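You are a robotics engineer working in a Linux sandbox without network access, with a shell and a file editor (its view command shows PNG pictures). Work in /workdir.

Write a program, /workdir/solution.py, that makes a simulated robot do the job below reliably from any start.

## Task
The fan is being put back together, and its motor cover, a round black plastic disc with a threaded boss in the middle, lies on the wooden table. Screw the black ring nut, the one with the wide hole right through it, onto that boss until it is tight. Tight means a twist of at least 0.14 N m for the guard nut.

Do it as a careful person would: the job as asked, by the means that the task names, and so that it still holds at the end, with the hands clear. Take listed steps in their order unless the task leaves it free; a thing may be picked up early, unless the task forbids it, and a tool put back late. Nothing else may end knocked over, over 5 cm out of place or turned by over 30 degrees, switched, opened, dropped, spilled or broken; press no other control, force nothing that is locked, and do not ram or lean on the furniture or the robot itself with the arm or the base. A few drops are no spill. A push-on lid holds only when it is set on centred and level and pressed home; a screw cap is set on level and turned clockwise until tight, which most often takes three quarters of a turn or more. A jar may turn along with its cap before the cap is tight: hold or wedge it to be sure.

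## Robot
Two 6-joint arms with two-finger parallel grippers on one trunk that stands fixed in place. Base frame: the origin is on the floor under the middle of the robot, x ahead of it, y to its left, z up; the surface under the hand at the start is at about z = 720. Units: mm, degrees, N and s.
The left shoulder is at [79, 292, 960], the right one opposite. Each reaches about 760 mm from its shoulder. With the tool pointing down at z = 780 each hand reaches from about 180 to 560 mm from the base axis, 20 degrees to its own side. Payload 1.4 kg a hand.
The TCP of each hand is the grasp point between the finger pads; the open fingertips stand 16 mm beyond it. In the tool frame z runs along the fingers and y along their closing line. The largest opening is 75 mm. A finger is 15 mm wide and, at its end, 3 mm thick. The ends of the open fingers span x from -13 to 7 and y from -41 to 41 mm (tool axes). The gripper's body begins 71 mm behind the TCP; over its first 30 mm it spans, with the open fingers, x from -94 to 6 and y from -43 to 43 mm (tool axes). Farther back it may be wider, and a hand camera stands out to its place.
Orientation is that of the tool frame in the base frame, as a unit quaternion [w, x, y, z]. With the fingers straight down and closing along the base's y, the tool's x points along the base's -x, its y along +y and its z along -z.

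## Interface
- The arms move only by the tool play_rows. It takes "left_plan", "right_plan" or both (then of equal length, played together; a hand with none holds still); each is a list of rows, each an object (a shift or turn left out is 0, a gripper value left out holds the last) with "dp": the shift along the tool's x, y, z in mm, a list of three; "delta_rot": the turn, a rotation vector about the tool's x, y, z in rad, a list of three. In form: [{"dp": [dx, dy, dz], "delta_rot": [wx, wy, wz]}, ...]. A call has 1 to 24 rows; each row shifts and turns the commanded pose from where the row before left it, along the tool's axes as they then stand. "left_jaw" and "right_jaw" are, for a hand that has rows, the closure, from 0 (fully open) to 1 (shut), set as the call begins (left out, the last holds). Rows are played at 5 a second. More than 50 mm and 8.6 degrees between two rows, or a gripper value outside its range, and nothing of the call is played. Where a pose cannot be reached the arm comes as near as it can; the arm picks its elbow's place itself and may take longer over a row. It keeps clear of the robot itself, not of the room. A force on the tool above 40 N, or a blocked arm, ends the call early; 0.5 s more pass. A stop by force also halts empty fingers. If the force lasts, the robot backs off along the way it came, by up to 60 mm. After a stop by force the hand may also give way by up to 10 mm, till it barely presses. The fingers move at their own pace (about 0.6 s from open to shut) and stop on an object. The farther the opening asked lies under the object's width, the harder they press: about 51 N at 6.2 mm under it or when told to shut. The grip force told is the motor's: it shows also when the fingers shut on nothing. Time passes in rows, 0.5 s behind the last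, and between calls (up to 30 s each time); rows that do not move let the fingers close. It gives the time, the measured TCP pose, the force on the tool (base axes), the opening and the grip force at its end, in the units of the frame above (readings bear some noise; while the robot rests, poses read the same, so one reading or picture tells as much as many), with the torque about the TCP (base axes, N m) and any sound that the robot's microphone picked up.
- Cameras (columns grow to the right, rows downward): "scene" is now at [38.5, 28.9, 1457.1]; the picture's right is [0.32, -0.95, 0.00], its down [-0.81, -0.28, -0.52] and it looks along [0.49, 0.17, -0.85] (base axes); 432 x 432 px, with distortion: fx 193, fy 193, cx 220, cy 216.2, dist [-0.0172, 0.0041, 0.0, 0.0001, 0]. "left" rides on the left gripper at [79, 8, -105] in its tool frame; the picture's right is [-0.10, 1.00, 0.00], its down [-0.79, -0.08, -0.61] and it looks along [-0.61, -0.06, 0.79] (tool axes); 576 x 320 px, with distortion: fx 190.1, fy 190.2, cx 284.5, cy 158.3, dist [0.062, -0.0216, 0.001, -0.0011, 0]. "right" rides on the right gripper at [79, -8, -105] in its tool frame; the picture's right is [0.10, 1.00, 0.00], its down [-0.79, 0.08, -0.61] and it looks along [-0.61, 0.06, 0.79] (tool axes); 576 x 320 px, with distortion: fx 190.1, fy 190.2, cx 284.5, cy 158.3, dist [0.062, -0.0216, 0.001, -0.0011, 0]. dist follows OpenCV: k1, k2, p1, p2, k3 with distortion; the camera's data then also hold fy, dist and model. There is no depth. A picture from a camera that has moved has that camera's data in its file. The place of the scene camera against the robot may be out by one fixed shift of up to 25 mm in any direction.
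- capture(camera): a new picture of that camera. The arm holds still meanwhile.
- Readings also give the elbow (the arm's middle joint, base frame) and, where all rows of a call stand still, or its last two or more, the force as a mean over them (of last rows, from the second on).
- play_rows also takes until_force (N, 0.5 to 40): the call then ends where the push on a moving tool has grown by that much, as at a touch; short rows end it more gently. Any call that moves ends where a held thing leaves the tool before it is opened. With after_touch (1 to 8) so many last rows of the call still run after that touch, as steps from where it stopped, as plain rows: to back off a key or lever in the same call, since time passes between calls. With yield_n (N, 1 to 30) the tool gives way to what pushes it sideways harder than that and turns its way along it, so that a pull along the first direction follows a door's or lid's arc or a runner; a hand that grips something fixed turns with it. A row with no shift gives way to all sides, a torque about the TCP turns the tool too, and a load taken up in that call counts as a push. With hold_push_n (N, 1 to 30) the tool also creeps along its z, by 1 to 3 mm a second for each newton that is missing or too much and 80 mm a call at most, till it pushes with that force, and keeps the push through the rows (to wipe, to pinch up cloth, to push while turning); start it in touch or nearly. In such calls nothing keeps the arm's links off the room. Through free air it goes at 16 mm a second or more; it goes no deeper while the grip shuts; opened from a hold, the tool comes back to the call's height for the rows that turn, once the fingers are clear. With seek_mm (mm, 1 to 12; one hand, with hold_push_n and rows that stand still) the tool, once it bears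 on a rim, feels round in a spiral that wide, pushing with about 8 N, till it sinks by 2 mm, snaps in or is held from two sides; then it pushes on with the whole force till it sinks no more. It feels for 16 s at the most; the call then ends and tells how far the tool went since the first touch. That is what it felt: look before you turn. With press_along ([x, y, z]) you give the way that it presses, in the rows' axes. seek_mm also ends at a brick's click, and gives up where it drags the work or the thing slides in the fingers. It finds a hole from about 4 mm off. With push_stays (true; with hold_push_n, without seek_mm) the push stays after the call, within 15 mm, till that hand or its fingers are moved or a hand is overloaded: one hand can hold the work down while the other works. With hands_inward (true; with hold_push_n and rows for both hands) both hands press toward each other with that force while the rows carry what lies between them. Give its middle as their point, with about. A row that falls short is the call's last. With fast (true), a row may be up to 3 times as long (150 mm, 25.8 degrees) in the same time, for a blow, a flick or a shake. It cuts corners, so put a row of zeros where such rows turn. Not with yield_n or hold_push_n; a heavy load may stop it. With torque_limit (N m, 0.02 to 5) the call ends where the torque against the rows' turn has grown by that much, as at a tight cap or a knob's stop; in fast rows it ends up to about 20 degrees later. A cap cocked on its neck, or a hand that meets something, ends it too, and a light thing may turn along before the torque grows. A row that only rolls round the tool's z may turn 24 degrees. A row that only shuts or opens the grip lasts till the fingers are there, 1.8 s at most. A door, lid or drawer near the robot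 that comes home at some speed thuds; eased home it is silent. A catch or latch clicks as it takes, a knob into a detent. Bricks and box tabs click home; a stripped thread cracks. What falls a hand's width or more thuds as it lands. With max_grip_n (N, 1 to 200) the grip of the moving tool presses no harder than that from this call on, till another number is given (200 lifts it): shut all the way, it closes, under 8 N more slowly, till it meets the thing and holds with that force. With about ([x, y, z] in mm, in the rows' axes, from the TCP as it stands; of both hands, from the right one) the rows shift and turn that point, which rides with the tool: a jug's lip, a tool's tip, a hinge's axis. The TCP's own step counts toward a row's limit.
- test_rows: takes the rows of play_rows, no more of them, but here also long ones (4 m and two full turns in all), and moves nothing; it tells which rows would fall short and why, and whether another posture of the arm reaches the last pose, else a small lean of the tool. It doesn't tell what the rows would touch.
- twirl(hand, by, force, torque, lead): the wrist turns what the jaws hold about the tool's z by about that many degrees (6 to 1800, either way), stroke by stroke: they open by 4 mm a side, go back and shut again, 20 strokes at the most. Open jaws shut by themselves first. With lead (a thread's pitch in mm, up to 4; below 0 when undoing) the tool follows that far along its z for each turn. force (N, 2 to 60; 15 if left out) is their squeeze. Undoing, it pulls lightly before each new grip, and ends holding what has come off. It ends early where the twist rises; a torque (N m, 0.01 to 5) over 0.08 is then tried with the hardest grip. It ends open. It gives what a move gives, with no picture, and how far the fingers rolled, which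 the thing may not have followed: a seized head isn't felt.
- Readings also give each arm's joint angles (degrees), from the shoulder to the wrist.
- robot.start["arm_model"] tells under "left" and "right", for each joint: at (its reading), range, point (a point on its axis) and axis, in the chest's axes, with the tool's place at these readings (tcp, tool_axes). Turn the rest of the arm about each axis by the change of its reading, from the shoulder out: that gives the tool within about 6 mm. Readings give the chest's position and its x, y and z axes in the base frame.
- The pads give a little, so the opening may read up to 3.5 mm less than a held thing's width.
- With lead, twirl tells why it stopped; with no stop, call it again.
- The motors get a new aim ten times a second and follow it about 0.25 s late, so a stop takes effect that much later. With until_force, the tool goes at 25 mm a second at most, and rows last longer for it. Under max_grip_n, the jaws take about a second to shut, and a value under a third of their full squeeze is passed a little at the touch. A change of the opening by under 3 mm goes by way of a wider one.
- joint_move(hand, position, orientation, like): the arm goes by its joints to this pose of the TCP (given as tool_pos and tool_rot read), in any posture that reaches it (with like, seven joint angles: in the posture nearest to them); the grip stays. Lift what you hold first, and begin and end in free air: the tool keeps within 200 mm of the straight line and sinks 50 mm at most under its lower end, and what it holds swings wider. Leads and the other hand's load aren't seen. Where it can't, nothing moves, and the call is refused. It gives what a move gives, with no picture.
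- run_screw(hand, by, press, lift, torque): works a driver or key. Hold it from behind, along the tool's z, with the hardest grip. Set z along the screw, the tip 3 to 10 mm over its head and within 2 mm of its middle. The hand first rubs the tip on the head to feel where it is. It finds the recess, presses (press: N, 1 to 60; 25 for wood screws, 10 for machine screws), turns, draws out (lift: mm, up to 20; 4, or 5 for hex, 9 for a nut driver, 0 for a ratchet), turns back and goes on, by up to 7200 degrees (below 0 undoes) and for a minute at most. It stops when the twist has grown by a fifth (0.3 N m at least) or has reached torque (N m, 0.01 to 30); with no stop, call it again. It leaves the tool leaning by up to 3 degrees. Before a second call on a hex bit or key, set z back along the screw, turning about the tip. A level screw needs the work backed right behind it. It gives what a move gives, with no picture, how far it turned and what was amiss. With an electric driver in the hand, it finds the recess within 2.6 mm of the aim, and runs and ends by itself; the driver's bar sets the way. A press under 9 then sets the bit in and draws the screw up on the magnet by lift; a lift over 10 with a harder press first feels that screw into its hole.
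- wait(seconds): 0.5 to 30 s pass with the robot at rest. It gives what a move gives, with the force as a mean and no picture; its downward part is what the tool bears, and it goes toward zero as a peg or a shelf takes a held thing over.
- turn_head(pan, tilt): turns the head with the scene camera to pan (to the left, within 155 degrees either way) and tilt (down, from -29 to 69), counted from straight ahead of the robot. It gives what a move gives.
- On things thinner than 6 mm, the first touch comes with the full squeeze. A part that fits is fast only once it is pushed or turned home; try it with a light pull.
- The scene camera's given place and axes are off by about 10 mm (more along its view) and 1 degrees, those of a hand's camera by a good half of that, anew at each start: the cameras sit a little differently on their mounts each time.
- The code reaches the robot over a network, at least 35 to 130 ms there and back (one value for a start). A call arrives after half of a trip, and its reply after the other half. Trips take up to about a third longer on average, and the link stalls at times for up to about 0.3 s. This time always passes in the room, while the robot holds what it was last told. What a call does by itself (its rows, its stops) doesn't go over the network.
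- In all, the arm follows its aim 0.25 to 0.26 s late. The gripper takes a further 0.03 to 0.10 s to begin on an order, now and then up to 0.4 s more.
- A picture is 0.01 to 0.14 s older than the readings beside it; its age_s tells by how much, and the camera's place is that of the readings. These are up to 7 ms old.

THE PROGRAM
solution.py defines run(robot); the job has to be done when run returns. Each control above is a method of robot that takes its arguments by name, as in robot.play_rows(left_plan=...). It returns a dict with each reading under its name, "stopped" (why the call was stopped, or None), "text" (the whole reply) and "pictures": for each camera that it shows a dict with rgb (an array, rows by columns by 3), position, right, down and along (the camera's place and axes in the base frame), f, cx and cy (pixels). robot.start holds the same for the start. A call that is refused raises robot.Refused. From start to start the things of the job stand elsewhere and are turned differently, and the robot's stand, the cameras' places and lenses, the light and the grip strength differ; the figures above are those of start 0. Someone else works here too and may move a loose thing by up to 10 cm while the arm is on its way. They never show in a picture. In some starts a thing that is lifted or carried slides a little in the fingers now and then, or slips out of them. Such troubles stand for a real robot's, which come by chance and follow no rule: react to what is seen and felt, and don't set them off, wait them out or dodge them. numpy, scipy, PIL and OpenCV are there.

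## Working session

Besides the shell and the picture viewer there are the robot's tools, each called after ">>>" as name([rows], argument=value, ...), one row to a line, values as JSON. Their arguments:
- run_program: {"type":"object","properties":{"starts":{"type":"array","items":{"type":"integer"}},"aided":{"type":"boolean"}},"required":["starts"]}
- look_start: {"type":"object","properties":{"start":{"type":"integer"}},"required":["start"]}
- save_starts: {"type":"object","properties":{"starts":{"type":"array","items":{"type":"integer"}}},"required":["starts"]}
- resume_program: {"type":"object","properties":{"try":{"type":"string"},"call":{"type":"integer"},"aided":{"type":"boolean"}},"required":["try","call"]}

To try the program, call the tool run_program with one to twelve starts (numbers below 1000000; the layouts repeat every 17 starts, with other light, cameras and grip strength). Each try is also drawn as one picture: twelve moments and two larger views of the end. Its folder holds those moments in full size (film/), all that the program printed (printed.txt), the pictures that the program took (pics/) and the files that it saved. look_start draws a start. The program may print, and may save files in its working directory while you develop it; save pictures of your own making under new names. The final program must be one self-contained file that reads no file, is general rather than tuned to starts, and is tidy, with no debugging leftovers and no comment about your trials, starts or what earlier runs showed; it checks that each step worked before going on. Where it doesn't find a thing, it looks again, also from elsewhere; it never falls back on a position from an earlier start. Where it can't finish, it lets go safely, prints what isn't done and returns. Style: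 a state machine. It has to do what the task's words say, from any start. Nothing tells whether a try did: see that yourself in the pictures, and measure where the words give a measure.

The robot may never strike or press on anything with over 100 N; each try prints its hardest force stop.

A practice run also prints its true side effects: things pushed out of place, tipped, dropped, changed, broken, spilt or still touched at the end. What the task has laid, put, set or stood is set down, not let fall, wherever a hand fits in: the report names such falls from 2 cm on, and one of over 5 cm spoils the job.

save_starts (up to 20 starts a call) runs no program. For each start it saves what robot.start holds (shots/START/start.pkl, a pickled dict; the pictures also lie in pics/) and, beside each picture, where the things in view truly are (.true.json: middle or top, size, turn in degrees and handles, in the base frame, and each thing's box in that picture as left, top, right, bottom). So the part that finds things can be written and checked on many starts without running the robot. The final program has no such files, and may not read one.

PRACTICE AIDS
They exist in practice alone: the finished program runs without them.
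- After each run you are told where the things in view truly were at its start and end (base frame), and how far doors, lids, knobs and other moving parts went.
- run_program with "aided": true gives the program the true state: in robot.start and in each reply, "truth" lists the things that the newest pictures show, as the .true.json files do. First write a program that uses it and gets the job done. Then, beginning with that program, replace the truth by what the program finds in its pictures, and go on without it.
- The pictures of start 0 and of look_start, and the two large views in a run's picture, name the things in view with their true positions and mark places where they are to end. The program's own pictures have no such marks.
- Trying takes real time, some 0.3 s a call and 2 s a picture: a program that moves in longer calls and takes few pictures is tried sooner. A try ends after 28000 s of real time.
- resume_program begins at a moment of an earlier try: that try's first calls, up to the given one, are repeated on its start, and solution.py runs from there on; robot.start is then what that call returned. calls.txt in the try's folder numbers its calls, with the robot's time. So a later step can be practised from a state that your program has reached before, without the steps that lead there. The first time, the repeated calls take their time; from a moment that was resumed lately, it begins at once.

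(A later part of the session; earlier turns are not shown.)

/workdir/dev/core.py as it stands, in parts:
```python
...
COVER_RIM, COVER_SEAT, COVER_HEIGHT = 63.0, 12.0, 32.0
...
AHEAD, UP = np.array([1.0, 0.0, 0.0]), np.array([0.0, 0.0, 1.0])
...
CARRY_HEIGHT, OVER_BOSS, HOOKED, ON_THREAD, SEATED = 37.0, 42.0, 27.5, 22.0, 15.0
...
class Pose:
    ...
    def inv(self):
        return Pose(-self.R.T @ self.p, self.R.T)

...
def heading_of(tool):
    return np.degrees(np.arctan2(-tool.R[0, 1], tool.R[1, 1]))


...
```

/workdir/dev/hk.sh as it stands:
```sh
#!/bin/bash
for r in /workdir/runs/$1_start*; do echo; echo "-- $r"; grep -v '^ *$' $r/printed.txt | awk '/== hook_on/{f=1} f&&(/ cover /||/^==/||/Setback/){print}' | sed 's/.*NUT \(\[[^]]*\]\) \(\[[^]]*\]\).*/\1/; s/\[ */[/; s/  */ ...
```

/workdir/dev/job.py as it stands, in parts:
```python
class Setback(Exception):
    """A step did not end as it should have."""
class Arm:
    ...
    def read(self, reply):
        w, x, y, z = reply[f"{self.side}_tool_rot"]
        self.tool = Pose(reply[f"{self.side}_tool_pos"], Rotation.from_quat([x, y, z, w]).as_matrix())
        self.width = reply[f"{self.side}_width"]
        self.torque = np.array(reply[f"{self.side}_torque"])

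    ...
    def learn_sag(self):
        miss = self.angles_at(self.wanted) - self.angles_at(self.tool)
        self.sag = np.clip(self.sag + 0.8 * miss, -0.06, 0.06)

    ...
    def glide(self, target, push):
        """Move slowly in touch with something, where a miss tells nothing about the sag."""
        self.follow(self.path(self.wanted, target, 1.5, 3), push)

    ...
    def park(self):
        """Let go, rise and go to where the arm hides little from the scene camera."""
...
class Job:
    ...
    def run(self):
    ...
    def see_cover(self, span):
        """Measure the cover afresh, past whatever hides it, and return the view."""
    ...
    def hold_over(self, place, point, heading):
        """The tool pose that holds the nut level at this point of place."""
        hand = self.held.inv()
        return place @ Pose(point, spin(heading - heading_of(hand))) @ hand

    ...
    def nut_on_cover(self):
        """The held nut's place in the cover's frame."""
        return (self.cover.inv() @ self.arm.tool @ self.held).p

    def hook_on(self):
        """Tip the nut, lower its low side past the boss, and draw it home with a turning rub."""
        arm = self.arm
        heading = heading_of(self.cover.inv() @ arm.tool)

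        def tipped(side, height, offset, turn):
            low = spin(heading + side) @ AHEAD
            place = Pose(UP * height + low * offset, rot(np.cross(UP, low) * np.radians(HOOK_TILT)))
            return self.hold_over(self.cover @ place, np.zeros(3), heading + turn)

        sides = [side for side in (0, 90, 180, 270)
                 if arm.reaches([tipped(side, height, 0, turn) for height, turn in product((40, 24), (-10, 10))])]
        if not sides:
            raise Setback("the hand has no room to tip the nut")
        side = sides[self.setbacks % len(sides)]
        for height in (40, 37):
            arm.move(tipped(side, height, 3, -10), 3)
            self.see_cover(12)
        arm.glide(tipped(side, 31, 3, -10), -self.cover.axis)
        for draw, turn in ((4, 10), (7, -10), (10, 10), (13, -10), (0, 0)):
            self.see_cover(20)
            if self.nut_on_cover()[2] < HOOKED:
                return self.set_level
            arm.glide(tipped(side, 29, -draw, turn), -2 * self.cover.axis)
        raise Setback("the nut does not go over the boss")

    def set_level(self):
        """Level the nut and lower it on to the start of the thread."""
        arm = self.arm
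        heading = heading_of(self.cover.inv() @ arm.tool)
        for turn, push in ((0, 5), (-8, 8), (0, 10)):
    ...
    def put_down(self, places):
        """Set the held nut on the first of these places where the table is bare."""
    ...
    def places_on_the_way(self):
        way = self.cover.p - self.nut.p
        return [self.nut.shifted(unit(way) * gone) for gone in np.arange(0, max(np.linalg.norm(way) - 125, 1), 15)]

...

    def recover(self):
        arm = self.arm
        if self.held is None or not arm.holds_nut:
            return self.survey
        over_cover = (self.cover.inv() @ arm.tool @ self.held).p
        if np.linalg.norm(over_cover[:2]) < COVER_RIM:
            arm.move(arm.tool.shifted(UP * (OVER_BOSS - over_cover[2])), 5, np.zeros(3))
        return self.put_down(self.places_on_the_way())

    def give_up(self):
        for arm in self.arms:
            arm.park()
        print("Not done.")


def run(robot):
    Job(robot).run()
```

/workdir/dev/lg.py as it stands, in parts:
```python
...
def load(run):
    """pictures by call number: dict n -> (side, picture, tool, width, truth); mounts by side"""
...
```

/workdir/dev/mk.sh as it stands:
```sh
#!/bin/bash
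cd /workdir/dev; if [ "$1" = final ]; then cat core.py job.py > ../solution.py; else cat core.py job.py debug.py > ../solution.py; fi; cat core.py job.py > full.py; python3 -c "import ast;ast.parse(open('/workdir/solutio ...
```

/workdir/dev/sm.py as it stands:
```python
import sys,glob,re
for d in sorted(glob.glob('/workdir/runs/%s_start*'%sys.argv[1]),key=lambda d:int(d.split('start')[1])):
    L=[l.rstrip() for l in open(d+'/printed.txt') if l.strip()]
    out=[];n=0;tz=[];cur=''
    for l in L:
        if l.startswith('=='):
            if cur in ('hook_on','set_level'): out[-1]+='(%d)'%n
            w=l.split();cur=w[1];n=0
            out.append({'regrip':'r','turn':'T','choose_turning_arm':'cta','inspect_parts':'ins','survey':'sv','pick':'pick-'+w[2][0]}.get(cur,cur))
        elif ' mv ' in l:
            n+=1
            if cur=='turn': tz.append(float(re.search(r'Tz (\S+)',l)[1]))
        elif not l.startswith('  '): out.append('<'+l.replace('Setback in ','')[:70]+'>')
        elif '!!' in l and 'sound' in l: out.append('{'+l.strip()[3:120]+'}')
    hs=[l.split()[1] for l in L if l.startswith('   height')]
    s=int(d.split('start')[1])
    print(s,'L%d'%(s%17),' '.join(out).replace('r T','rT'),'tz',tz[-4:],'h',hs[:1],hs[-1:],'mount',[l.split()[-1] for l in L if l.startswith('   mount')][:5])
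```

>>> run_program(starts=[20,21,22,23,24,25,26,27,28,29,30,31], aided=true)

```text
start 20: the program ran to its end; ended at 53 s after 104 calls; force stops 0; side effects: none; picture: runs/018_start20/film.png
truly, at the start (base frame, mm): motor cover middle [339.0, 87.0, 736.0], turned 156.0 degrees; grease brush middle [343.0, 272.0, 724.0], turned -45.0 degrees; spinner nut middle [481.0, 226.0, 733.0], turned -45.0 degrees; steel parts dish middle [537.0, 141.0, 733.0], turned -45.0 degrees; small oil cup middle [297.0, 368.0, 734.0], turned -45.0 degrees; left table drawer middle [322.0, 120.0, 611.0], slid to 0.0 (shut 0.0, open 300.0); guard nut middle [566.0, -71.0, 728.0], turned -45.0 degrees; rim ring clip middle [360.0, 479.0, 727.0], turned to 80.0 degrees (shut 0.0, open 80.0)
truly, at the end (base frame, mm): motor cover middle [338.0, 84.0, 736.0], turned 156.0 degrees; small oil cup middle [297.0, 368.0, 734.0], turned -45.0 degrees; grease brush middle [343.0, 272.0, 724.0], turned -45.0 degrees; rim ring clip middle [360.0, 479.0, 727.0], turned to 80.0 degrees (shut 0.0, open 80.0); spinner nut middle [481.0, 226.0, 733.0], turned -45.0 degrees; guard nut middle [338.0, 84.0, 750.0], turned 2.0 degrees; steel parts dish middle [537.0, 141.0, 733.0], turned -45.0 degrees; left table drawer middle [322.0, 120.0, 611.0], slid to 0.0 (shut 0.0, open 300.0)
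truly, parts that move: left table drawer slides from 0 (shut) to 300 (open) mm: 0 at the start, 0 to 0 on the way, 0 at the end; rim ring clip turns from 0 (shut) to 80 (open) degrees: 80 at the start, 80 to 80 on the way, 80 at the end

start 21: the program ran to its end; ended at 57 s after 112 calls; force stops 0; side effects: none; picture: runs/018_start21/film.png
truly, at the start (base frame, mm): motor cover middle [305.0, -11.0, 736.0], turned 63.0 degrees; grease brush middle [343.0, 272.0, 724.0], turned -45.0 degrees; spinner nut middle [481.0, 226.0, 733.0], turned -45.0 degrees; steel parts dish middle [537.0, 141.0, 733.0], turned -45.0 degrees; small oil cup middle [297.0, 368.0, 734.0], turned -45.0 degrees; left table drawer middle [322.0, 120.0, 611.0], slid to 0.0 (shut 0.0, open 300.0); guard nut middle [566.0, -71.0, 728.0], turned -45.0 degrees; rim ring clip middle [360.0, 479.0, 727.0], turned to 80.0 degrees (shut 0.0, open 80.0); right table drawer middle [643.0, -202.0, 611.0], slid to 0.0 (shut 0.0, open 300.0)
truly, at the end (base frame, mm): motor cover middle [302.0, -19.0, 736.0], turned 55.0 degrees; small oil cup middle [297.0, 368.0, 734.0], turned -45.0 degrees; grease brush middle [343.0, 272.0, 724.0], turned -45.0 degrees; rim ring clip middle [360.0, 479.0, 727.0], turned to 80.0 degrees (shut 0.0, open 80.0); spinner nut middle [481.0, 226.0, 733.0], turned -45.0 degrees; guard nut middle [302.0, -19.0, 750.0], turned 26.0 degrees; steel parts dish middle [537.0, 141.0, 733.0], turned -45.0 degrees; left table drawer middle [322.0, 120.0, 611.0], slid to 0.0 (shut 0.0, open 300.0)
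truly, parts that move: left table drawer slides from 0 (shut) to 300 (open) mm: 0 at the start, 0 to 0 on the way, 0 at the end; rim ring clip turns from 0 (shut) to 80 (open) degrees: 80 at the start, 80 to 80 on the way, 80 at the end; right table drawer slides from 0 (shut) to 300 (open) mm: 0 at the start, 0 to 0 on the way, 0 at the end

start 22: the program ran to its end; ended at 58 s after 110 calls; force stops 0; side effects: none; picture: runs/018_start22/film.png
truly, at the start (base frame, mm): motor cover middle [383.0, -40.0, 736.0], turned -73.0 degrees; grease brush middle [343.0, 272.0, 724.0], turned -45.0 degrees; spinner nut middle [481.0, 226.0, 733.0], turned -45.0 degrees; steel parts dish middle [537.0, 141.0, 733.0], turned -45.0 degrees; small oil cup middle [297.0, 368.0, 734.0], turned -45.0 degrees; left table drawer middle [322.0, 120.0, 611.0], slid to 0.0 (shut 0.0, open 300.0); guard nut middle [566.0, -71.0, 728.0], turned -45.0 degrees; rim ring clip middle [360.0, 479.0, 727.0], turned to 80.0 degrees (shut 0.0, open 80.0)
truly, at the end (base frame, mm): motor cover middle [381.0, -41.0, 736.0], turned -73.0 degrees; small oil cup middle [297.0, 368.0, 734.0], turned -45.0 degrees; grease brush middle [343.0, 272.0, 724.0], turned -45.0 degrees; spinner nut middle [481.0, 226.0, 733.0], turned -45.0 degrees; rim ring clip middle [360.0, 479.0, 727.0], turned to 80.0 degrees (shut 0.0, open 80.0); guard nut middle [381.0, -41.0, 750.0], turned -11.0 degrees; steel parts dish middle [537.0, 141.0, 733.0], turned -45.0 degrees; left table drawer middle [322.0, 120.0, 611.0], slid to 0.0 (shut 0.0, open 300.0)
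truly, parts that move: left table drawer slides from 0 (shut) to 300 (open) mm: 0 at the start, 0 to 0 on the way, 0 at the end; rim ring clip turns from 0 (shut) to 80 (open) degrees: 80 at the start, 80 to 80 on the way, 80 at the end; right table drawer slides from 0 (shut) to 300 (open) mm: 0 at the start, 0 to 0 on the way, 0 at the end

start 23: the program ran to its end; ended at 51 s after 100 calls; force stops 0; side effects: none; picture: runs/018_start23/film.png
truly, at the start (base frame, mm): motor cover middle [469.0, 85.0, 736.0], turned 132.0 degrees; guard nut middle [566.0, 0.0, 728.0], turned -45.0 degrees; grease brush middle [342.0, 343.0, 724.0], turned -45.0 degrees; spinner nut middle [481.0, 297.0, 733.0], turned -45.0 degrees; steel parts dish middle [537.0, 212.0, 733.0], turned -45.0 degrees; left table drawer middle [322.0, 191.0, 611.0], slid to 0.0 (shut 0.0, open 300.0); small oil cup middle [297.0, 439.0, 734.0], turned -45.0 degrees; right table drawer middle [643.0, -131.0, 611.0], slid to 0.0 (shut 0.0, open 300.0)
truly, at the end (base frame, mm): motor cover middle [467.0, 86.0, 736.0], turned 133.0 degrees; grease brush middle [342.0, 343.0, 724.0], turned -45.0 degrees; small oil cup middle [297.0, 439.0, 734.0], turned -45.0 degrees; spinner nut middle [481.0, 297.0, 733.0], turned -45.0 degrees; steel parts dish middle [537.0, 212.0, 733.0], turned -45.0 degrees; guard nut middle [467.0, 86.0, 750.0], turned -19.0 degrees; left table drawer middle [322.0, 191.0, 611.0], slid to 0.0 (shut 0.0, open 300.0)
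truly, parts that move: left table drawer slides from 0 (shut) to 300 (open) mm: 0 at the start, 0 to 0 on the way, 0 at the end; right table drawer slides from 0 (shut) to 300 (open) mm: 0 at the start, 0 to 0 on the way, 0 at the end; rim ring clip turns from 0 (shut) to 80 (open) degrees: 80 at the start, 80 to 80 on the way, 80 at the end

start 24: the program ran to its end; ended at 58 s after 110 calls; force stops 0; side effects: none; picture: runs/018_start24/film.png
truly, at the start (base frame, mm): motor cover middle [320.0, 26.0, 736.0], turned 132.0 degrees; grease brush middle [343.0, 272.0, 724.0], turned -45.0 degrees; spinner nut middle [481.0, 226.0, 733.0], turned -45.0 degrees; steel parts dish middle [537.0, 141.0, 733.0], turned -45.0 degrees; left table drawer middle [322.0, 120.0, 611.0], slid to 0.0 (shut 0.0, open 300.0); small oil cup middle [297.0, 368.0, 734.0], turned -45.0 degrees; guard nut middle [566.0, -71.0, 728.0], turned -45.0 degrees; rim ring clip middle [360.0, 479.0, 727.0], turned to 80.0 degrees (shut 0.0, open 80.0)
truly, at the end (base frame, mm): motor cover middle [320.0, 24.0, 736.0], turned 132.0 degrees; small oil cup middle [297.0, 368.0, 734.0], turned -45.0 degrees; grease brush middle [343.0, 272.0, 724.0], turned -45.0 degrees; spinner nut middle [481.0, 226.0, 733.0], turned -45.0 degrees; rim ring clip middle [360.0, 479.0, 727.0], turned to 80.0 degrees (shut 0.0, open 80.0); guard nut middle [320.0, 24.0, 750.0], turned 49.0 degrees; steel parts dish middle [537.0, 141.0, 733.0], turned -45.0 degrees; left table drawer middle [322.0, 120.0, 611.0], slid to 0.0 (shut 0.0, open 300.0)
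truly, parts that move: left table drawer slides from 0 (shut) to 300 (open) mm: 0 at the start, 0 to 0 on the way, 0 at the end; rim ring clip turns from 0 (shut) to 80 (open) degrees: 80 at the start, 80 to 80 on the way, 80 at the end; right table drawer slides from 0 (shut) to 300 (open) mm: 0 at the start, 0 to 0 on the way, 0 at the end

start 25: the program ran to its end; ended at 58 s after 113 calls; force stops 0; side effects: none; picture: runs/018_start25/film.png
truly, at the start (base frame, mm): motor cover middle [425.0, 30.0, 736.0], turned 19.0 degrees; grease brush middle [343.0, 272.0, 724.0], turned -45.0 degrees; spinner nut middle [481.0, 226.0, 733.0], turned -45.0 degrees; small oil cup middle [297.0, 368.0, 734.0], turned -45.0 degrees; steel parts dish middle [537.0, 141.0, 733.0], turned -45.0 degrees; guard nut middle [566.0, -71.0, 728.0], turned -45.0 degrees; left table drawer middle [322.0, 120.0, 611.0], slid to 0.0 (shut 0.0, open 300.0); rim ring clip middle [360.0, 479.0, 727.0], turned to 80.0 degrees (shut 0.0, open 80.0)
truly, at the end (base frame, mm): motor cover middle [423.0, 33.0, 736.0], turned 16.0 degrees; small oil cup middle [297.0, 368.0, 734.0], turned -45.0 degrees; grease brush middle [343.0, 272.0, 724.0], turned -45.0 degrees; spinner nut middle [481.0, 226.0, 733.0], turned -45.0 degrees; rim ring clip middle [360.0, 479.0, 727.0], turned to 80.0 degrees (shut 0.0, open 80.0); guard nut middle [423.0, 33.0, 750.0], turned -26.0 degrees; steel parts dish middle [537.0, 141.0, 733.0], turned -45.0 degrees; left table drawer middle [322.0, 120.0, 611.0], slid to 0.0 (shut 0.0, open 300.0)
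truly, parts that move: left table drawer slides from 0 (shut) to 300 (open) mm: 0 at the start, 0 to 0 on the way, 0 at the end; rim ring clip turns from 0 (shut) to 80 (open) degrees: 80 at the start, 80 to 80 on the way, 80 at the end; right table drawer slides from 0 (shut) to 300 (open) mm: 0 at the start, 0 to 0 on the way, 0 at the end

start 26: the program ran to its end; ended at 60 s after 110 calls; force stops 0; side effects: none; picture: runs/018_start26/film.png
truly, at the start (base frame, mm): motor cover middle [362.0, -61.0, 736.0], turned 129.0 degrees; grease brush middle [343.0, 272.0, 724.0], turned -45.0 degrees; spinner nut middle [481.0, 226.0, 733.0], turned -45.0 degrees; guard nut middle [566.0, -71.0, 728.0], turned -45.0 degrees; steel parts dish middle [537.0, 141.0, 733.0], turned -45.0 degrees; left table drawer middle [322.0, 120.0, 611.0], slid to 0.0 (shut 0.0, open 300.0); small oil cup middle [297.0, 368.0, 734.0], turned -45.0 degrees; right table drawer middle [643.0, -202.0, 611.0], slid to 0.0 (shut 0.0, open 300.0); rim ring clip middle [360.0, 479.0, 727.0], turned to 80.0 degrees (shut 0.0, open 80.0)
truly, at the end (base frame, mm): motor cover middle [360.0, -62.0, 736.0], turned 129.0 degrees; small oil cup middle [297.0, 368.0, 734.0], turned -45.0 degrees; grease brush middle [343.0, 272.0, 724.0], turned -45.0 degrees; spinner nut middle [481.0, 226.0, 733.0], turned -45.0 degrees; rim ring clip middle [360.0, 479.0, 727.0], turned to 80.0 degrees (shut 0.0, open 80.0); guard nut middle [360.0, -62.0, 750.0], turned -18.0 degrees; steel parts dish middle [537.0, 141.0, 733.0], turned -45.0 degrees; left table drawer middle [322.0, 120.0, 611.0], slid to 0.0 (shut 0.0, open 300.0)
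truly, parts that move: left table drawer slides from 0 (shut) to 300 (open) mm: 0 at the start, 0 to 0 on the way, 0 at the end; right table drawer slides from 0 (shut) to 300 (open) mm: 0 at the start, 0 to 0 on the way, 0 at the end; rim ring clip turns from 0 (shut) to 80 (open) degrees: 80 at the start, 80 to 80 on the way, 80 at the end

start 27: the program ran to its end; ended at 57 s after 109 calls; force stops 0; side effects: none; picture: runs/018_start27/film.png
truly, at the start (base frame, mm): motor cover middle [298.0, 102.0, 736.0], turned -17.0 degrees; guard nut middle [566.0, -71.0, 728.0], turned -45.0 degrees; grease brush middle [343.0, 272.0, 724.0], turned -45.0 degrees; spinner nut middle [481.0, 226.0, 733.0], turned -45.0 degrees; small oil cup middle [297.0, 368.0, 734.0], turned -45.0 degrees; steel parts dish middle [537.0, 141.0, 733.0], turned -45.0 degrees; left table drawer middle [322.0, 120.0, 611.0], slid to 0.0 (shut 0.0, open 300.0); right table drawer middle [643.0, -202.0, 611.0], slid to 0.0 (shut 0.0, open 300.0)
truly, at the end (base frame, mm): motor cover middle [298.0, 100.0, 736.0], turned -16.0 degrees; small oil cup middle [297.0, 368.0, 734.0], turned -45.0 degrees; grease brush middle [343.0, 272.0, 724.0], turned -45.0 degrees; guard nut middle [298.0, 100.0, 750.0], turned 59.0 degrees; rim ring clip middle [360.0, 479.0, 727.0], turned to 80.0 degrees (shut 0.0, open 80.0); spinner nut middle [481.0, 226.0, 733.0], turned -45.0 degrees; steel parts dish middle [537.0, 141.0, 733.0], turned -45.0 degrees; left table drawer middle [322.0, 120.0, 611.0], slid to 0.0 (shut 0.0, open 300.0)
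truly, parts that move: left table drawer slides from 0 (shut) to 300 (open) mm: 0 at the start, 0 to 0 on the way, 0 at the end; right table drawer slides from 0 (shut) to 300 (open) mm: 0 at the start, 0 to 0 on the way, 0 at the end; rim ring clip turns from 0 (shut) to 80 (open) degrees: 80 at the start, 80 to 80 on the way, 80 at the end

start 28: the program ran to its end; ended at 63 s after 109 calls; force stops 0; side effects: none; picture: runs/018_start28/film.png
truly, at the start (base frame, mm): motor cover middle [395.0, 22.0, 736.0], turned -35.0 degrees; guard nut middle [566.0, -71.0, 728.0], turned -45.0 degrees; grease brush middle [343.0, 272.0, 724.0], turned -45.0 degrees; spinner nut middle [481.0, 226.0, 733.0], turned -45.0 degrees; small oil cup middle [297.0, 368.0, 734.0], turned -45.0 degrees; steel parts dish middle [537.0, 141.0, 733.0], turned -45.0 degrees; right table drawer middle [643.0, -202.0, 611.0], slid to 0.0 (shut 0.0, open 300.0)
truly, at the end (base frame, mm): motor cover middle [390.0, 17.0, 736.0], turned -42.0 degrees; small oil cup middle [297.0, 368.0, 734.0], turned -45.0 degrees; grease brush middle [343.0, 272.0, 724.0], turned -45.0 degrees; rim ring clip middle [360.0, 479.0, 727.0], turned to 80.0 degrees (shut 0.0, open 80.0); spinner nut middle [481.0, 226.0, 733.0], turned -45.0 degrees; guard nut middle [390.0, 17.0, 750.0], turned -27.0 degrees; steel parts dish middle [537.0, 141.0, 733.0], turned -45.0 degrees; left table drawer middle [322.0, 120.0, 611.0], slid to 0.0 (shut 0.0, open 300.0)
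truly, parts that move: right table drawer slides from 0 (shut) to 300 (open) mm: 0 at the start, 0 to 0 on the way, 0 at the end; rim ring clip turns from 0 (shut) to 80 (open) degrees: 80 at the start, 80 to 80 on the way, 80 at the end; left table drawer slides from 0 (shut) to 300 (open) mm: 0 at the start, 0 to 0 on the way, 0 at the end

start 29: the program ran to its end; ended at 69 s after 114 calls; force stops 0; side effects: none; picture: runs/018_start29/film.png
truly, at the start (base frame, mm): motor cover middle [300.0, 103.0, 736.0], turned 97.0 degrees; grease brush middle [342.0, 272.0, 724.0], turned -45.0 degrees; spinner nut middle [481.0, 226.0, 733.0], turned -45.0 degrees; small oil cup middle [297.0, 368.0, 734.0], turned -45.0 degrees; steel parts dish middle [537.0, 142.0, 733.0], turned -45.0 degrees; left table drawer middle [322.0, 120.0, 611.0], slid to 0.0 (shut 0.0, open 300.0); guard nut middle [566.0, -70.0, 728.0], turned -45.0 degrees; rim ring clip middle [360.0, 480.0, 727.0], turned to 80.0 degrees (shut 0.0, open 80.0)
truly, at the end (base frame, mm): motor cover middle [303.0, 92.0, 736.0], turned 103.0 degrees; small oil cup middle [297.0, 368.0, 734.0], turned -45.0 degrees; grease brush middle [342.0, 272.0, 724.0], turned -45.0 degrees; guard nut middle [303.0, 92.0, 750.0], turned 52.0 degrees; spinner nut middle [481.0, 226.0, 733.0], turned -45.0 degrees; rim ring clip middle [360.0, 480.0, 727.0], turned to 80.0 degrees (shut 0.0, open 80.0); steel parts dish middle [537.0, 142.0, 733.0], turned -45.0 degrees; left table drawer middle [322.0, 120.0, 611.0], slid to 0.0 (shut 0.0, open 300.0)
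truly, parts that move: left table drawer slides from 0 (shut) to 300 (open) mm: 0 at the start, 0 to 0 on the way, 0 at the end; rim ring clip turns from 0 (shut) to 80 (open) degrees: 80 at the start, 80 to 80 on the way, 80 at the end

start 30: the program ran to its end; ended at 52 s after 101 calls; force stops 0; side effects: none; picture: runs/018_start30/film.png
truly, at the start (base frame, mm): motor cover middle [370.0, 90.0, 736.0], turned 56.0 degrees; grease brush middle [378.0, 236.0, 724.0], turned -45.0 degrees; small oil cup middle [332.0, 332.0, 734.0], turned -45.0 degrees; spinner nut middle [516.0, 191.0, 733.0], turned -45.0 degrees; steel parts dish middle [573.0, 106.0, 733.0], turned -45.0 degrees; left table drawer middle [357.0, 85.0, 611.0], slid to 0.0 (shut 0.0, open 300.0); rim ring clip middle [396.0, 444.0, 727.0], turned to 80.0 degrees (shut 0.0, open 80.0); guard nut middle [601.0, -106.0, 728.0], turned -45.0 degrees
truly, at the end (base frame, mm): motor cover middle [366.0, 88.0, 736.0], turned 56.0 degrees; small oil cup middle [332.0, 332.0, 734.0], turned -45.0 degrees; grease brush middle [378.0, 236.0, 724.0], turned -45.0 degrees; rim ring clip middle [396.0, 444.0, 727.0], turned to 80.0 degrees (shut 0.0, open 80.0); guard nut middle [366.0, 88.0, 750.0], turned 4.0 degrees; spinner nut middle [516.0, 191.0, 733.0], turned -45.0 degrees; steel parts dish middle [573.0, 106.0, 733.0], turned -45.0 degrees; left table drawer middle [357.0, 85.0, 611.0], slid to 0.0 (shut 0.0, open 300.0)
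truly, parts that move: left table drawer slides from 0 (shut) to 300 (open) mm: 0 at the start, 0 to 0 on the way, 0 at the end; rim ring clip turns from 0 (shut) to 80 (open) degrees: 80 at the start, 80 to 80 on the way, 80 at the end

start 31: the program ran to its end; ended at 61 s after 104 calls; force stops 0; side effects: none; picture: runs/018_start31/film.png
truly, at the start (base frame, mm): motor cover middle [316.0, 110.0, 736.0], turned -110.0 degrees; spinner nut middle [445.0, 262.0, 733.0], turned -45.0 degrees; grease brush middle [307.0, 307.0, 724.0], turned -45.0 degrees; steel parts dish middle [502.0, 177.0, 733.0], turned -45.0 degrees; small oil cup middle [261.0, 403.0, 734.0], turned -45.0 degrees; left table drawer middle [286.0, 156.0, 611.0], slid to 0.0 (shut 0.0, open 300.0); rim ring clip middle [325.0, 515.0, 727.0], turned to 80.0 degrees (shut 0.0, open 80.0); guard nut middle [530.0, -35.0, 728.0], turned -45.0 degrees
truly, at the end (base frame, mm): motor cover middle [314.0, 119.0, 736.0], turned -121.0 degrees; grease brush middle [307.0, 307.0, 724.0], turned -45.0 degrees; small oil cup middle [261.0, 403.0, 734.0], turned -45.0 degrees; spinner nut middle [445.0, 262.0, 733.0], turned -45.0 degrees; guard nut middle [314.0, 119.0, 750.0], turned -103.0 degrees; steel parts dish middle [502.0, 177.0, 733.0], turned -45.0 degrees; left table drawer middle [286.0, 156.0, 611.0], slid to 0.0 (shut 0.0, open 300.0)
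truly, parts that move: left table drawer slides from 0 (shut) to 300 (open) mm: 0 at the start, 0 to 0 on the way, 0 at the end; rim ring clip turns from 0 (shut) to 80 (open) degrees: 80 at the start, 80 to 80 on the way, 80 at the end; right table drawer slides from 0 (shut) to 300 (open) mm: 0 at the start, 0 to 0 on the way, 0 at the end
```

```bash
cd /workdir; dev/hk.sh 018; echo; python3 dev/sm.py 018
```

```text
-- /workdir/runs/018_start20

== hook_on right 32.8 cpu 2 [1.3 1.9 38.4] [1.1 1.7 38.4] [1.8 3.3 30.7] [-0.2 -1. 27.5] 
== set_level right 39.6 cpu 2 [-0.2 -0.7 21.5] 
-- /workdir/runs/018_start21

== hook_on right 34.4 cpu 2 [0.5 1.9 40.1] [-0.3 1.8 37.2] [0.4 1.4 31.2] [0.5 -0.9 28. ] [0. -0.8 26.3] 
== set_level right 44.0 cpu 2 [0.1 -0.9 21.6] 
-- /workdir/runs/018_start22

== hook_on right 36.6 cpu 2 [3. 2.3 43.2] [2.5 3.3 38.8] [0.3 0.5 31.4] [-0.9 -0.9 26.7] 
== set_level right 44.4 cpu 2 [-0.7 -0.9 22.5] 
-- /workdir/runs/018_start23

== hook_on left 31.2 cpu 2 [4.6 -2.1 41.5] [7. -2.9 40.5] [0. 0.6 30.7] [-0.7 0.1 25.3] 
== set_level left 38.4 cpu 2 [-0.4 0.1 21.4] 
-- /workdir/runs/018_start24

== hook_on right 36.7 cpu 2 [0.1 3.5 42. ] [0.1 3.8 38.9] [-1.5 2.7 31.9] [-0.3 -0.6 26. ] 
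== set_level right 44.0 cpu 2 [-0.1 -0.6 22.6] 
-- /workdir/runs/018_start25

== hook_on right 34.5 cpu 1 [2.6 1. 45.2] [2.1 1. 36.3] [2.3 2.5 31. ] [-0.4 -0.6 30.2] [-0.7 -1. 25.5] 
== set_level right 44.4 cpu 2 [-0.7 -0.9 21.9] 
-- /workdir/runs/018_start26

== hook_on right 38.4 cpu 2 [2.7 1.5 39.8] [1.8 3. 37.1] [1.6 2.1 32.4] [-0.6 -1.6 26.5] 
== set_level right 46.3 cpu 2 [-0.5 -1.5 22.2] 
-- /workdir/runs/018_start27

== hook_on right 36.4 cpu 1 [-0.6 3.6 40.9] [-0.7 2.4 35. ] [-2. 3.5 31.9] [0.4 -0.6 26.9] 
== set_level right 43.4 cpu 2 [0.3 -0.5 22.1] 
-- /workdir/runs/018_start28

== hook_on right 38.8 cpu 2 [2.6 1.8 39.8] [3. 2.7 37.5] [2.8 2.7 31.3] [-0.4 -0.5 30.9] [-0.7 -0.7 26.2] 
== set_level right 49.1 cpu 2 [-0.6 -0.9 22.2] 
-- /workdir/runs/018_start29

== hook_on right 42.0 cpu 2 [-0. 3.3 41.6] [-0.7 2. 36.4] [-0.1 4. 32.4] [-2.4 7.9 31.9] [-0.1 -0.4 29.6] [0.2 -0.4 25.7] 
== set_level right 55.3 cpu 2 [0.1 -0.4 22.4] 
-- /workdir/runs/018_start30

== hook_on right 32.0 cpu 2 [1.5 1.6 40.1] [3.2 3.4 39.1] [-0. 0.9 30.4] [-0.6 -1.2 25.1] 
== set_level right 38.6 cpu 2 [-0.6 -1. 22.1] 
-- /workdir/runs/018_start31

== hook_on left 36.8 cpu 2 [2.4 -1.8 41.4] [1.7 -3.5 36.6] [-0.6 -1.9 30.7] [0.5 0.6 28.7] [0.3 0.5 25.8] 
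== set_level left 47.0 cpu 2 [0.4 0.3 21.6] 
20 L3 sv ins pick-r carry hook_on(4) set_level <stopped after set_on> tz [] h [] [] mount ['0.88', '0.98']
21 L4 sv ins pick-r carry hook_on(5) set_level <stopped after set_on> tz [] h [] [] mount ['1.00']
22 L5 sv ins pick-r carry hook_on(4) set_level <stopped after set_on> tz [] h [] [] mount ['0.91', '0.97']
23 L6 sv ins pick-l carry hook_on(4) set_level <stopped after set_on> tz [] h [] [] mount ['0.90', '1.00']
24 L7 sv ins pick-r carry hook_on(4) set_level <stopped after set_on> tz [] h [] [] mount ['1.00']
25 L8 sv ins pick-r carry hook_on(5) set_level <stopped after set_on> tz [] h [] [] mount ['1.00']
26 L9 sv ins pick-r carry hook_on(4) set_level <stopped after set_on> tz [] h [] [] mount ['0.88', '0.98']
27 L10 sv ins pick-r carry hook_on(4) set_level <stopped after set_on> tz [] h [] [] mount ['0.95']
28 L11 sv ins pick-r carry hook_on(5) set_level <stopped after set_on> tz [] h [] [] mount ['0.93']
29 L12 sv ins pick-r carry hook_on(6) set_level <stopped after set_on> tz [] h [] [] mount ['0.91', '0.97']
30 L13 sv ins pick-r carry hook_on(4) set_level <stopped after set_on> tz [] h [] [] mount ['0.82', '0.96']
31 L14 sv ins pick-l carry hook_on(5) set_level <stopped after set_on> tz [] h [] [] mount ['0.99']
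```

```bash
cd /workdir/dev; grep -n "def show" -A22 vis0.py; grep -v '^ *$' ../runs/018_start24/printed.txt | grep -E "cover|nut|==" | cut -c1-60 | tail -18; python3 - <<'E'
from lg import *
import cv2
v=load('018_start24'); ns=sorted(v.out)[-9:]; print(ns)
ims=[v(n).rgb for n in (ns[0],ns[1],ns[3],ns[-1])]
ims=[(255*(i/255.)**0.6).astype(np.uint8) for i in ims]
m=np.vstack([np.hstack(ims[:2]),np.hstack(ims[2:])]); cv2.imwrite('/tmp/m.png',cv2.resize(m,None,fx=1.3,fy=1.3)[...,::-1])
E
```

```text
22:def show(v,curves,centre,half,S=4,g=.6):
23-    x0,y0=int(centre[0]-half),int(centre[1]-half)
24-    M=np.array([[S,0,S*(-x0+.5)-.5],[0,S,S*(-y0+.5)-.5]])
25-    im=cv2.warpAffine(v.rgb,M,(2*half*S,2*half*S),flags=cv2.INTER_CUBIC)
26-    im=(255*(im/255.)**g).astype(np.uint8)
27-    for uv,col in curves:
28-        for p in uv:
29-            q=M@[p[0],p[1],1]
30-            if np.all(np.abs(q)<5000): cv2.circle(im,(int(round(q[0])),int(round(q[1]))),1,col,-1)
31-    return im
32-def grid(ims,n,fn='/tmp/m.png'):
33-    ims=list(ims)
34-    while len(ims)%n: ims.append(ims[0]*0)
35-    cv2.imwrite(fn,np.vstack([np.hstack(ims[i:i+n]) for i in range(0,len(ims),n)])[...,::-1])
   #14 nut [565.9 -61.  724.2] [-2.  -1.4] h12 s0.77 v0.90 g
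== pick right 15.4 cpu 1
   #50 nut [565.9 -62.5 723.3] [-2.2 -0.8] h12 s0.86 v1.00 g
   #52 nut [565.1 -62.6 723.2] [-2.1 -0.6] h12 s0.84 v1.00 g
   #54 nut [564.7 -62.8 723.3] [-1.9 -0.7] h12 s0.94 v1.00 g
   #56 nut [564.2 -63.1 723.4] [-1.7 -0.7] h12 s0.92 v1.00 g
   #59 nut [563.3 -62.7 744.2] [-1.2 -0.7] h13 s0.96 v0.86 g
== carry right 27.9 cpu 2
   #84 cover [317.5  36.6 720.8] [-0.2 -0.5] h0 s0.98 v0.57 
   #86 cover [318.2  35.2 722.4] [-0.5 -0.4] h0 s1.00 v0.61 
   #88 cover [316.6  34.1 724.1] [-0.8 -1. ] h0 s1.00 v0.71 
== hook_on right 36.7 cpu 2
   #94 cover [316.   34.4 723.7] [-1.2 -1.5] h0 s0.98 v0.71 
   #96 cover [316.3  34.8 724.1] [-1.1 -1.7] h0 s0.98 v0.71 
   #98 cover [316.8  33.4 723.5] [-1.1 -1.5] h0 s0.99 v0.71 
   #100 cover [317.   29.7 723.3] [-1.  -0.8] h0 s1.00 v0.68
== set_level right 44.0 cpu 2
   #102 cover [317.2  29.5 723.5] [-0.9 -1.4] h0 s1.00 v0.75
[59, 84, 86, 88, 94, 96, 98, 100, 102]
```

View /tmp/m.png

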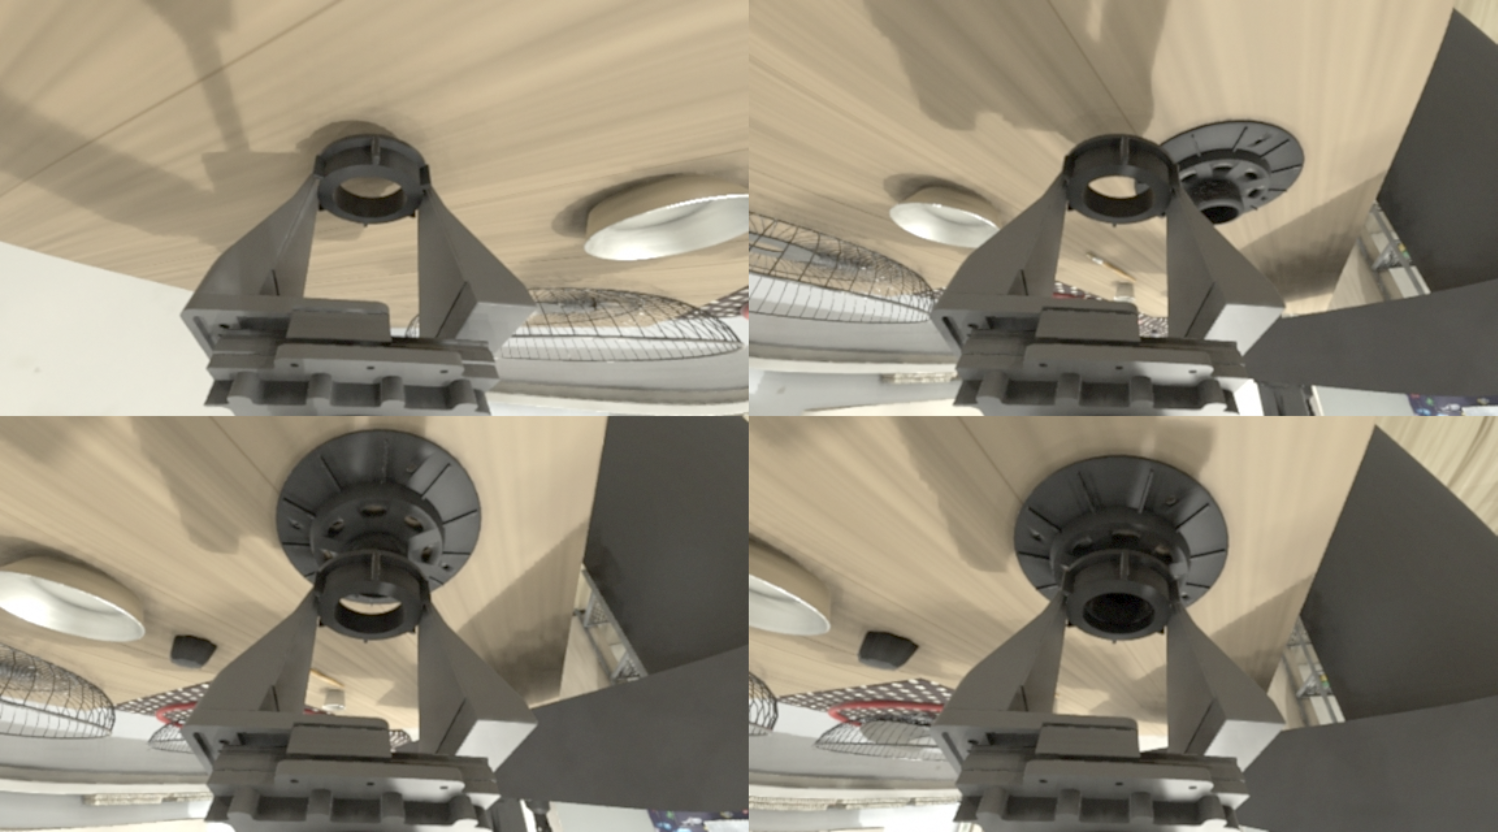

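```bash
cd /workdir/dev; python3 - <<'E'
s=open('job.py').read()
def rep(a,b):
    global s
    assert s.count(a)==1,(a,s.count(a)); s=s.replace(a,b)
rep('''        for draw, turn in ((4, 10), (7, -10), (10, 10), (13, -10), (0, 0)):
            self.see_cover(20)
            if self.nut_on_cover()[2] < HOOKED:
                return self.set_level
            arm.glide(tipped(side, 29, -draw, turn), -2 * self.cover.axis)
        raise Setback("the nut does not go over the boss")
''','''        self.see_cover(20)
        rubs = [(4, 10), (7, -10), (10, 10), (13, -10)]
        while self.nut_on_cover()[2] > HOOKED:
            if not rubs:
                raise Setback("the nut does not go over the boss")
            draw, turn = rubs.pop(0)
            arm.glide(tipped(side, 29, -draw, turn), -2 * self.cover.axis)
            self.see_cover(20)
        return self.set_level
''')
a=s.index('    def recover(self):'); b=s.index('def run(robot):')
s=s[:a]+'''    def recover(self):
        """Get the hand empty without dropping or dragging anything, and start afresh."""
        arm = self.arm
        if self.held is None or not arm.holds_nut:
            return self.survey
        place = self.nut_on_cover()
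        if np.linalg.norm(place[:2]) < COVER_RIM:
            if place[2] < HOOKED:
                self.height = ON_THREAD
                return self.survey
            heading = heading_of(self.cover.inv() @ arm.tool)
            arm.glide(self.hold_over(self.cover, place * (1, 1, 0) + UP * OVER_BOSS, heading), np.zeros(3))
            arm.learn_sag()
            if self.nut_on_cover()[2] < COVER_HEIGHT + 3:
                raise Setback("the nut is not clear of the boss")
        return self.put_down(self.places_on_the_way())

    def give_up(self):
        for arm in self.arms:
            arm.park()
        print("Not done.")


'''+s[b:]
open('job.py','w').write(s)
E
./mk.sh
```

```text
(no output)
```

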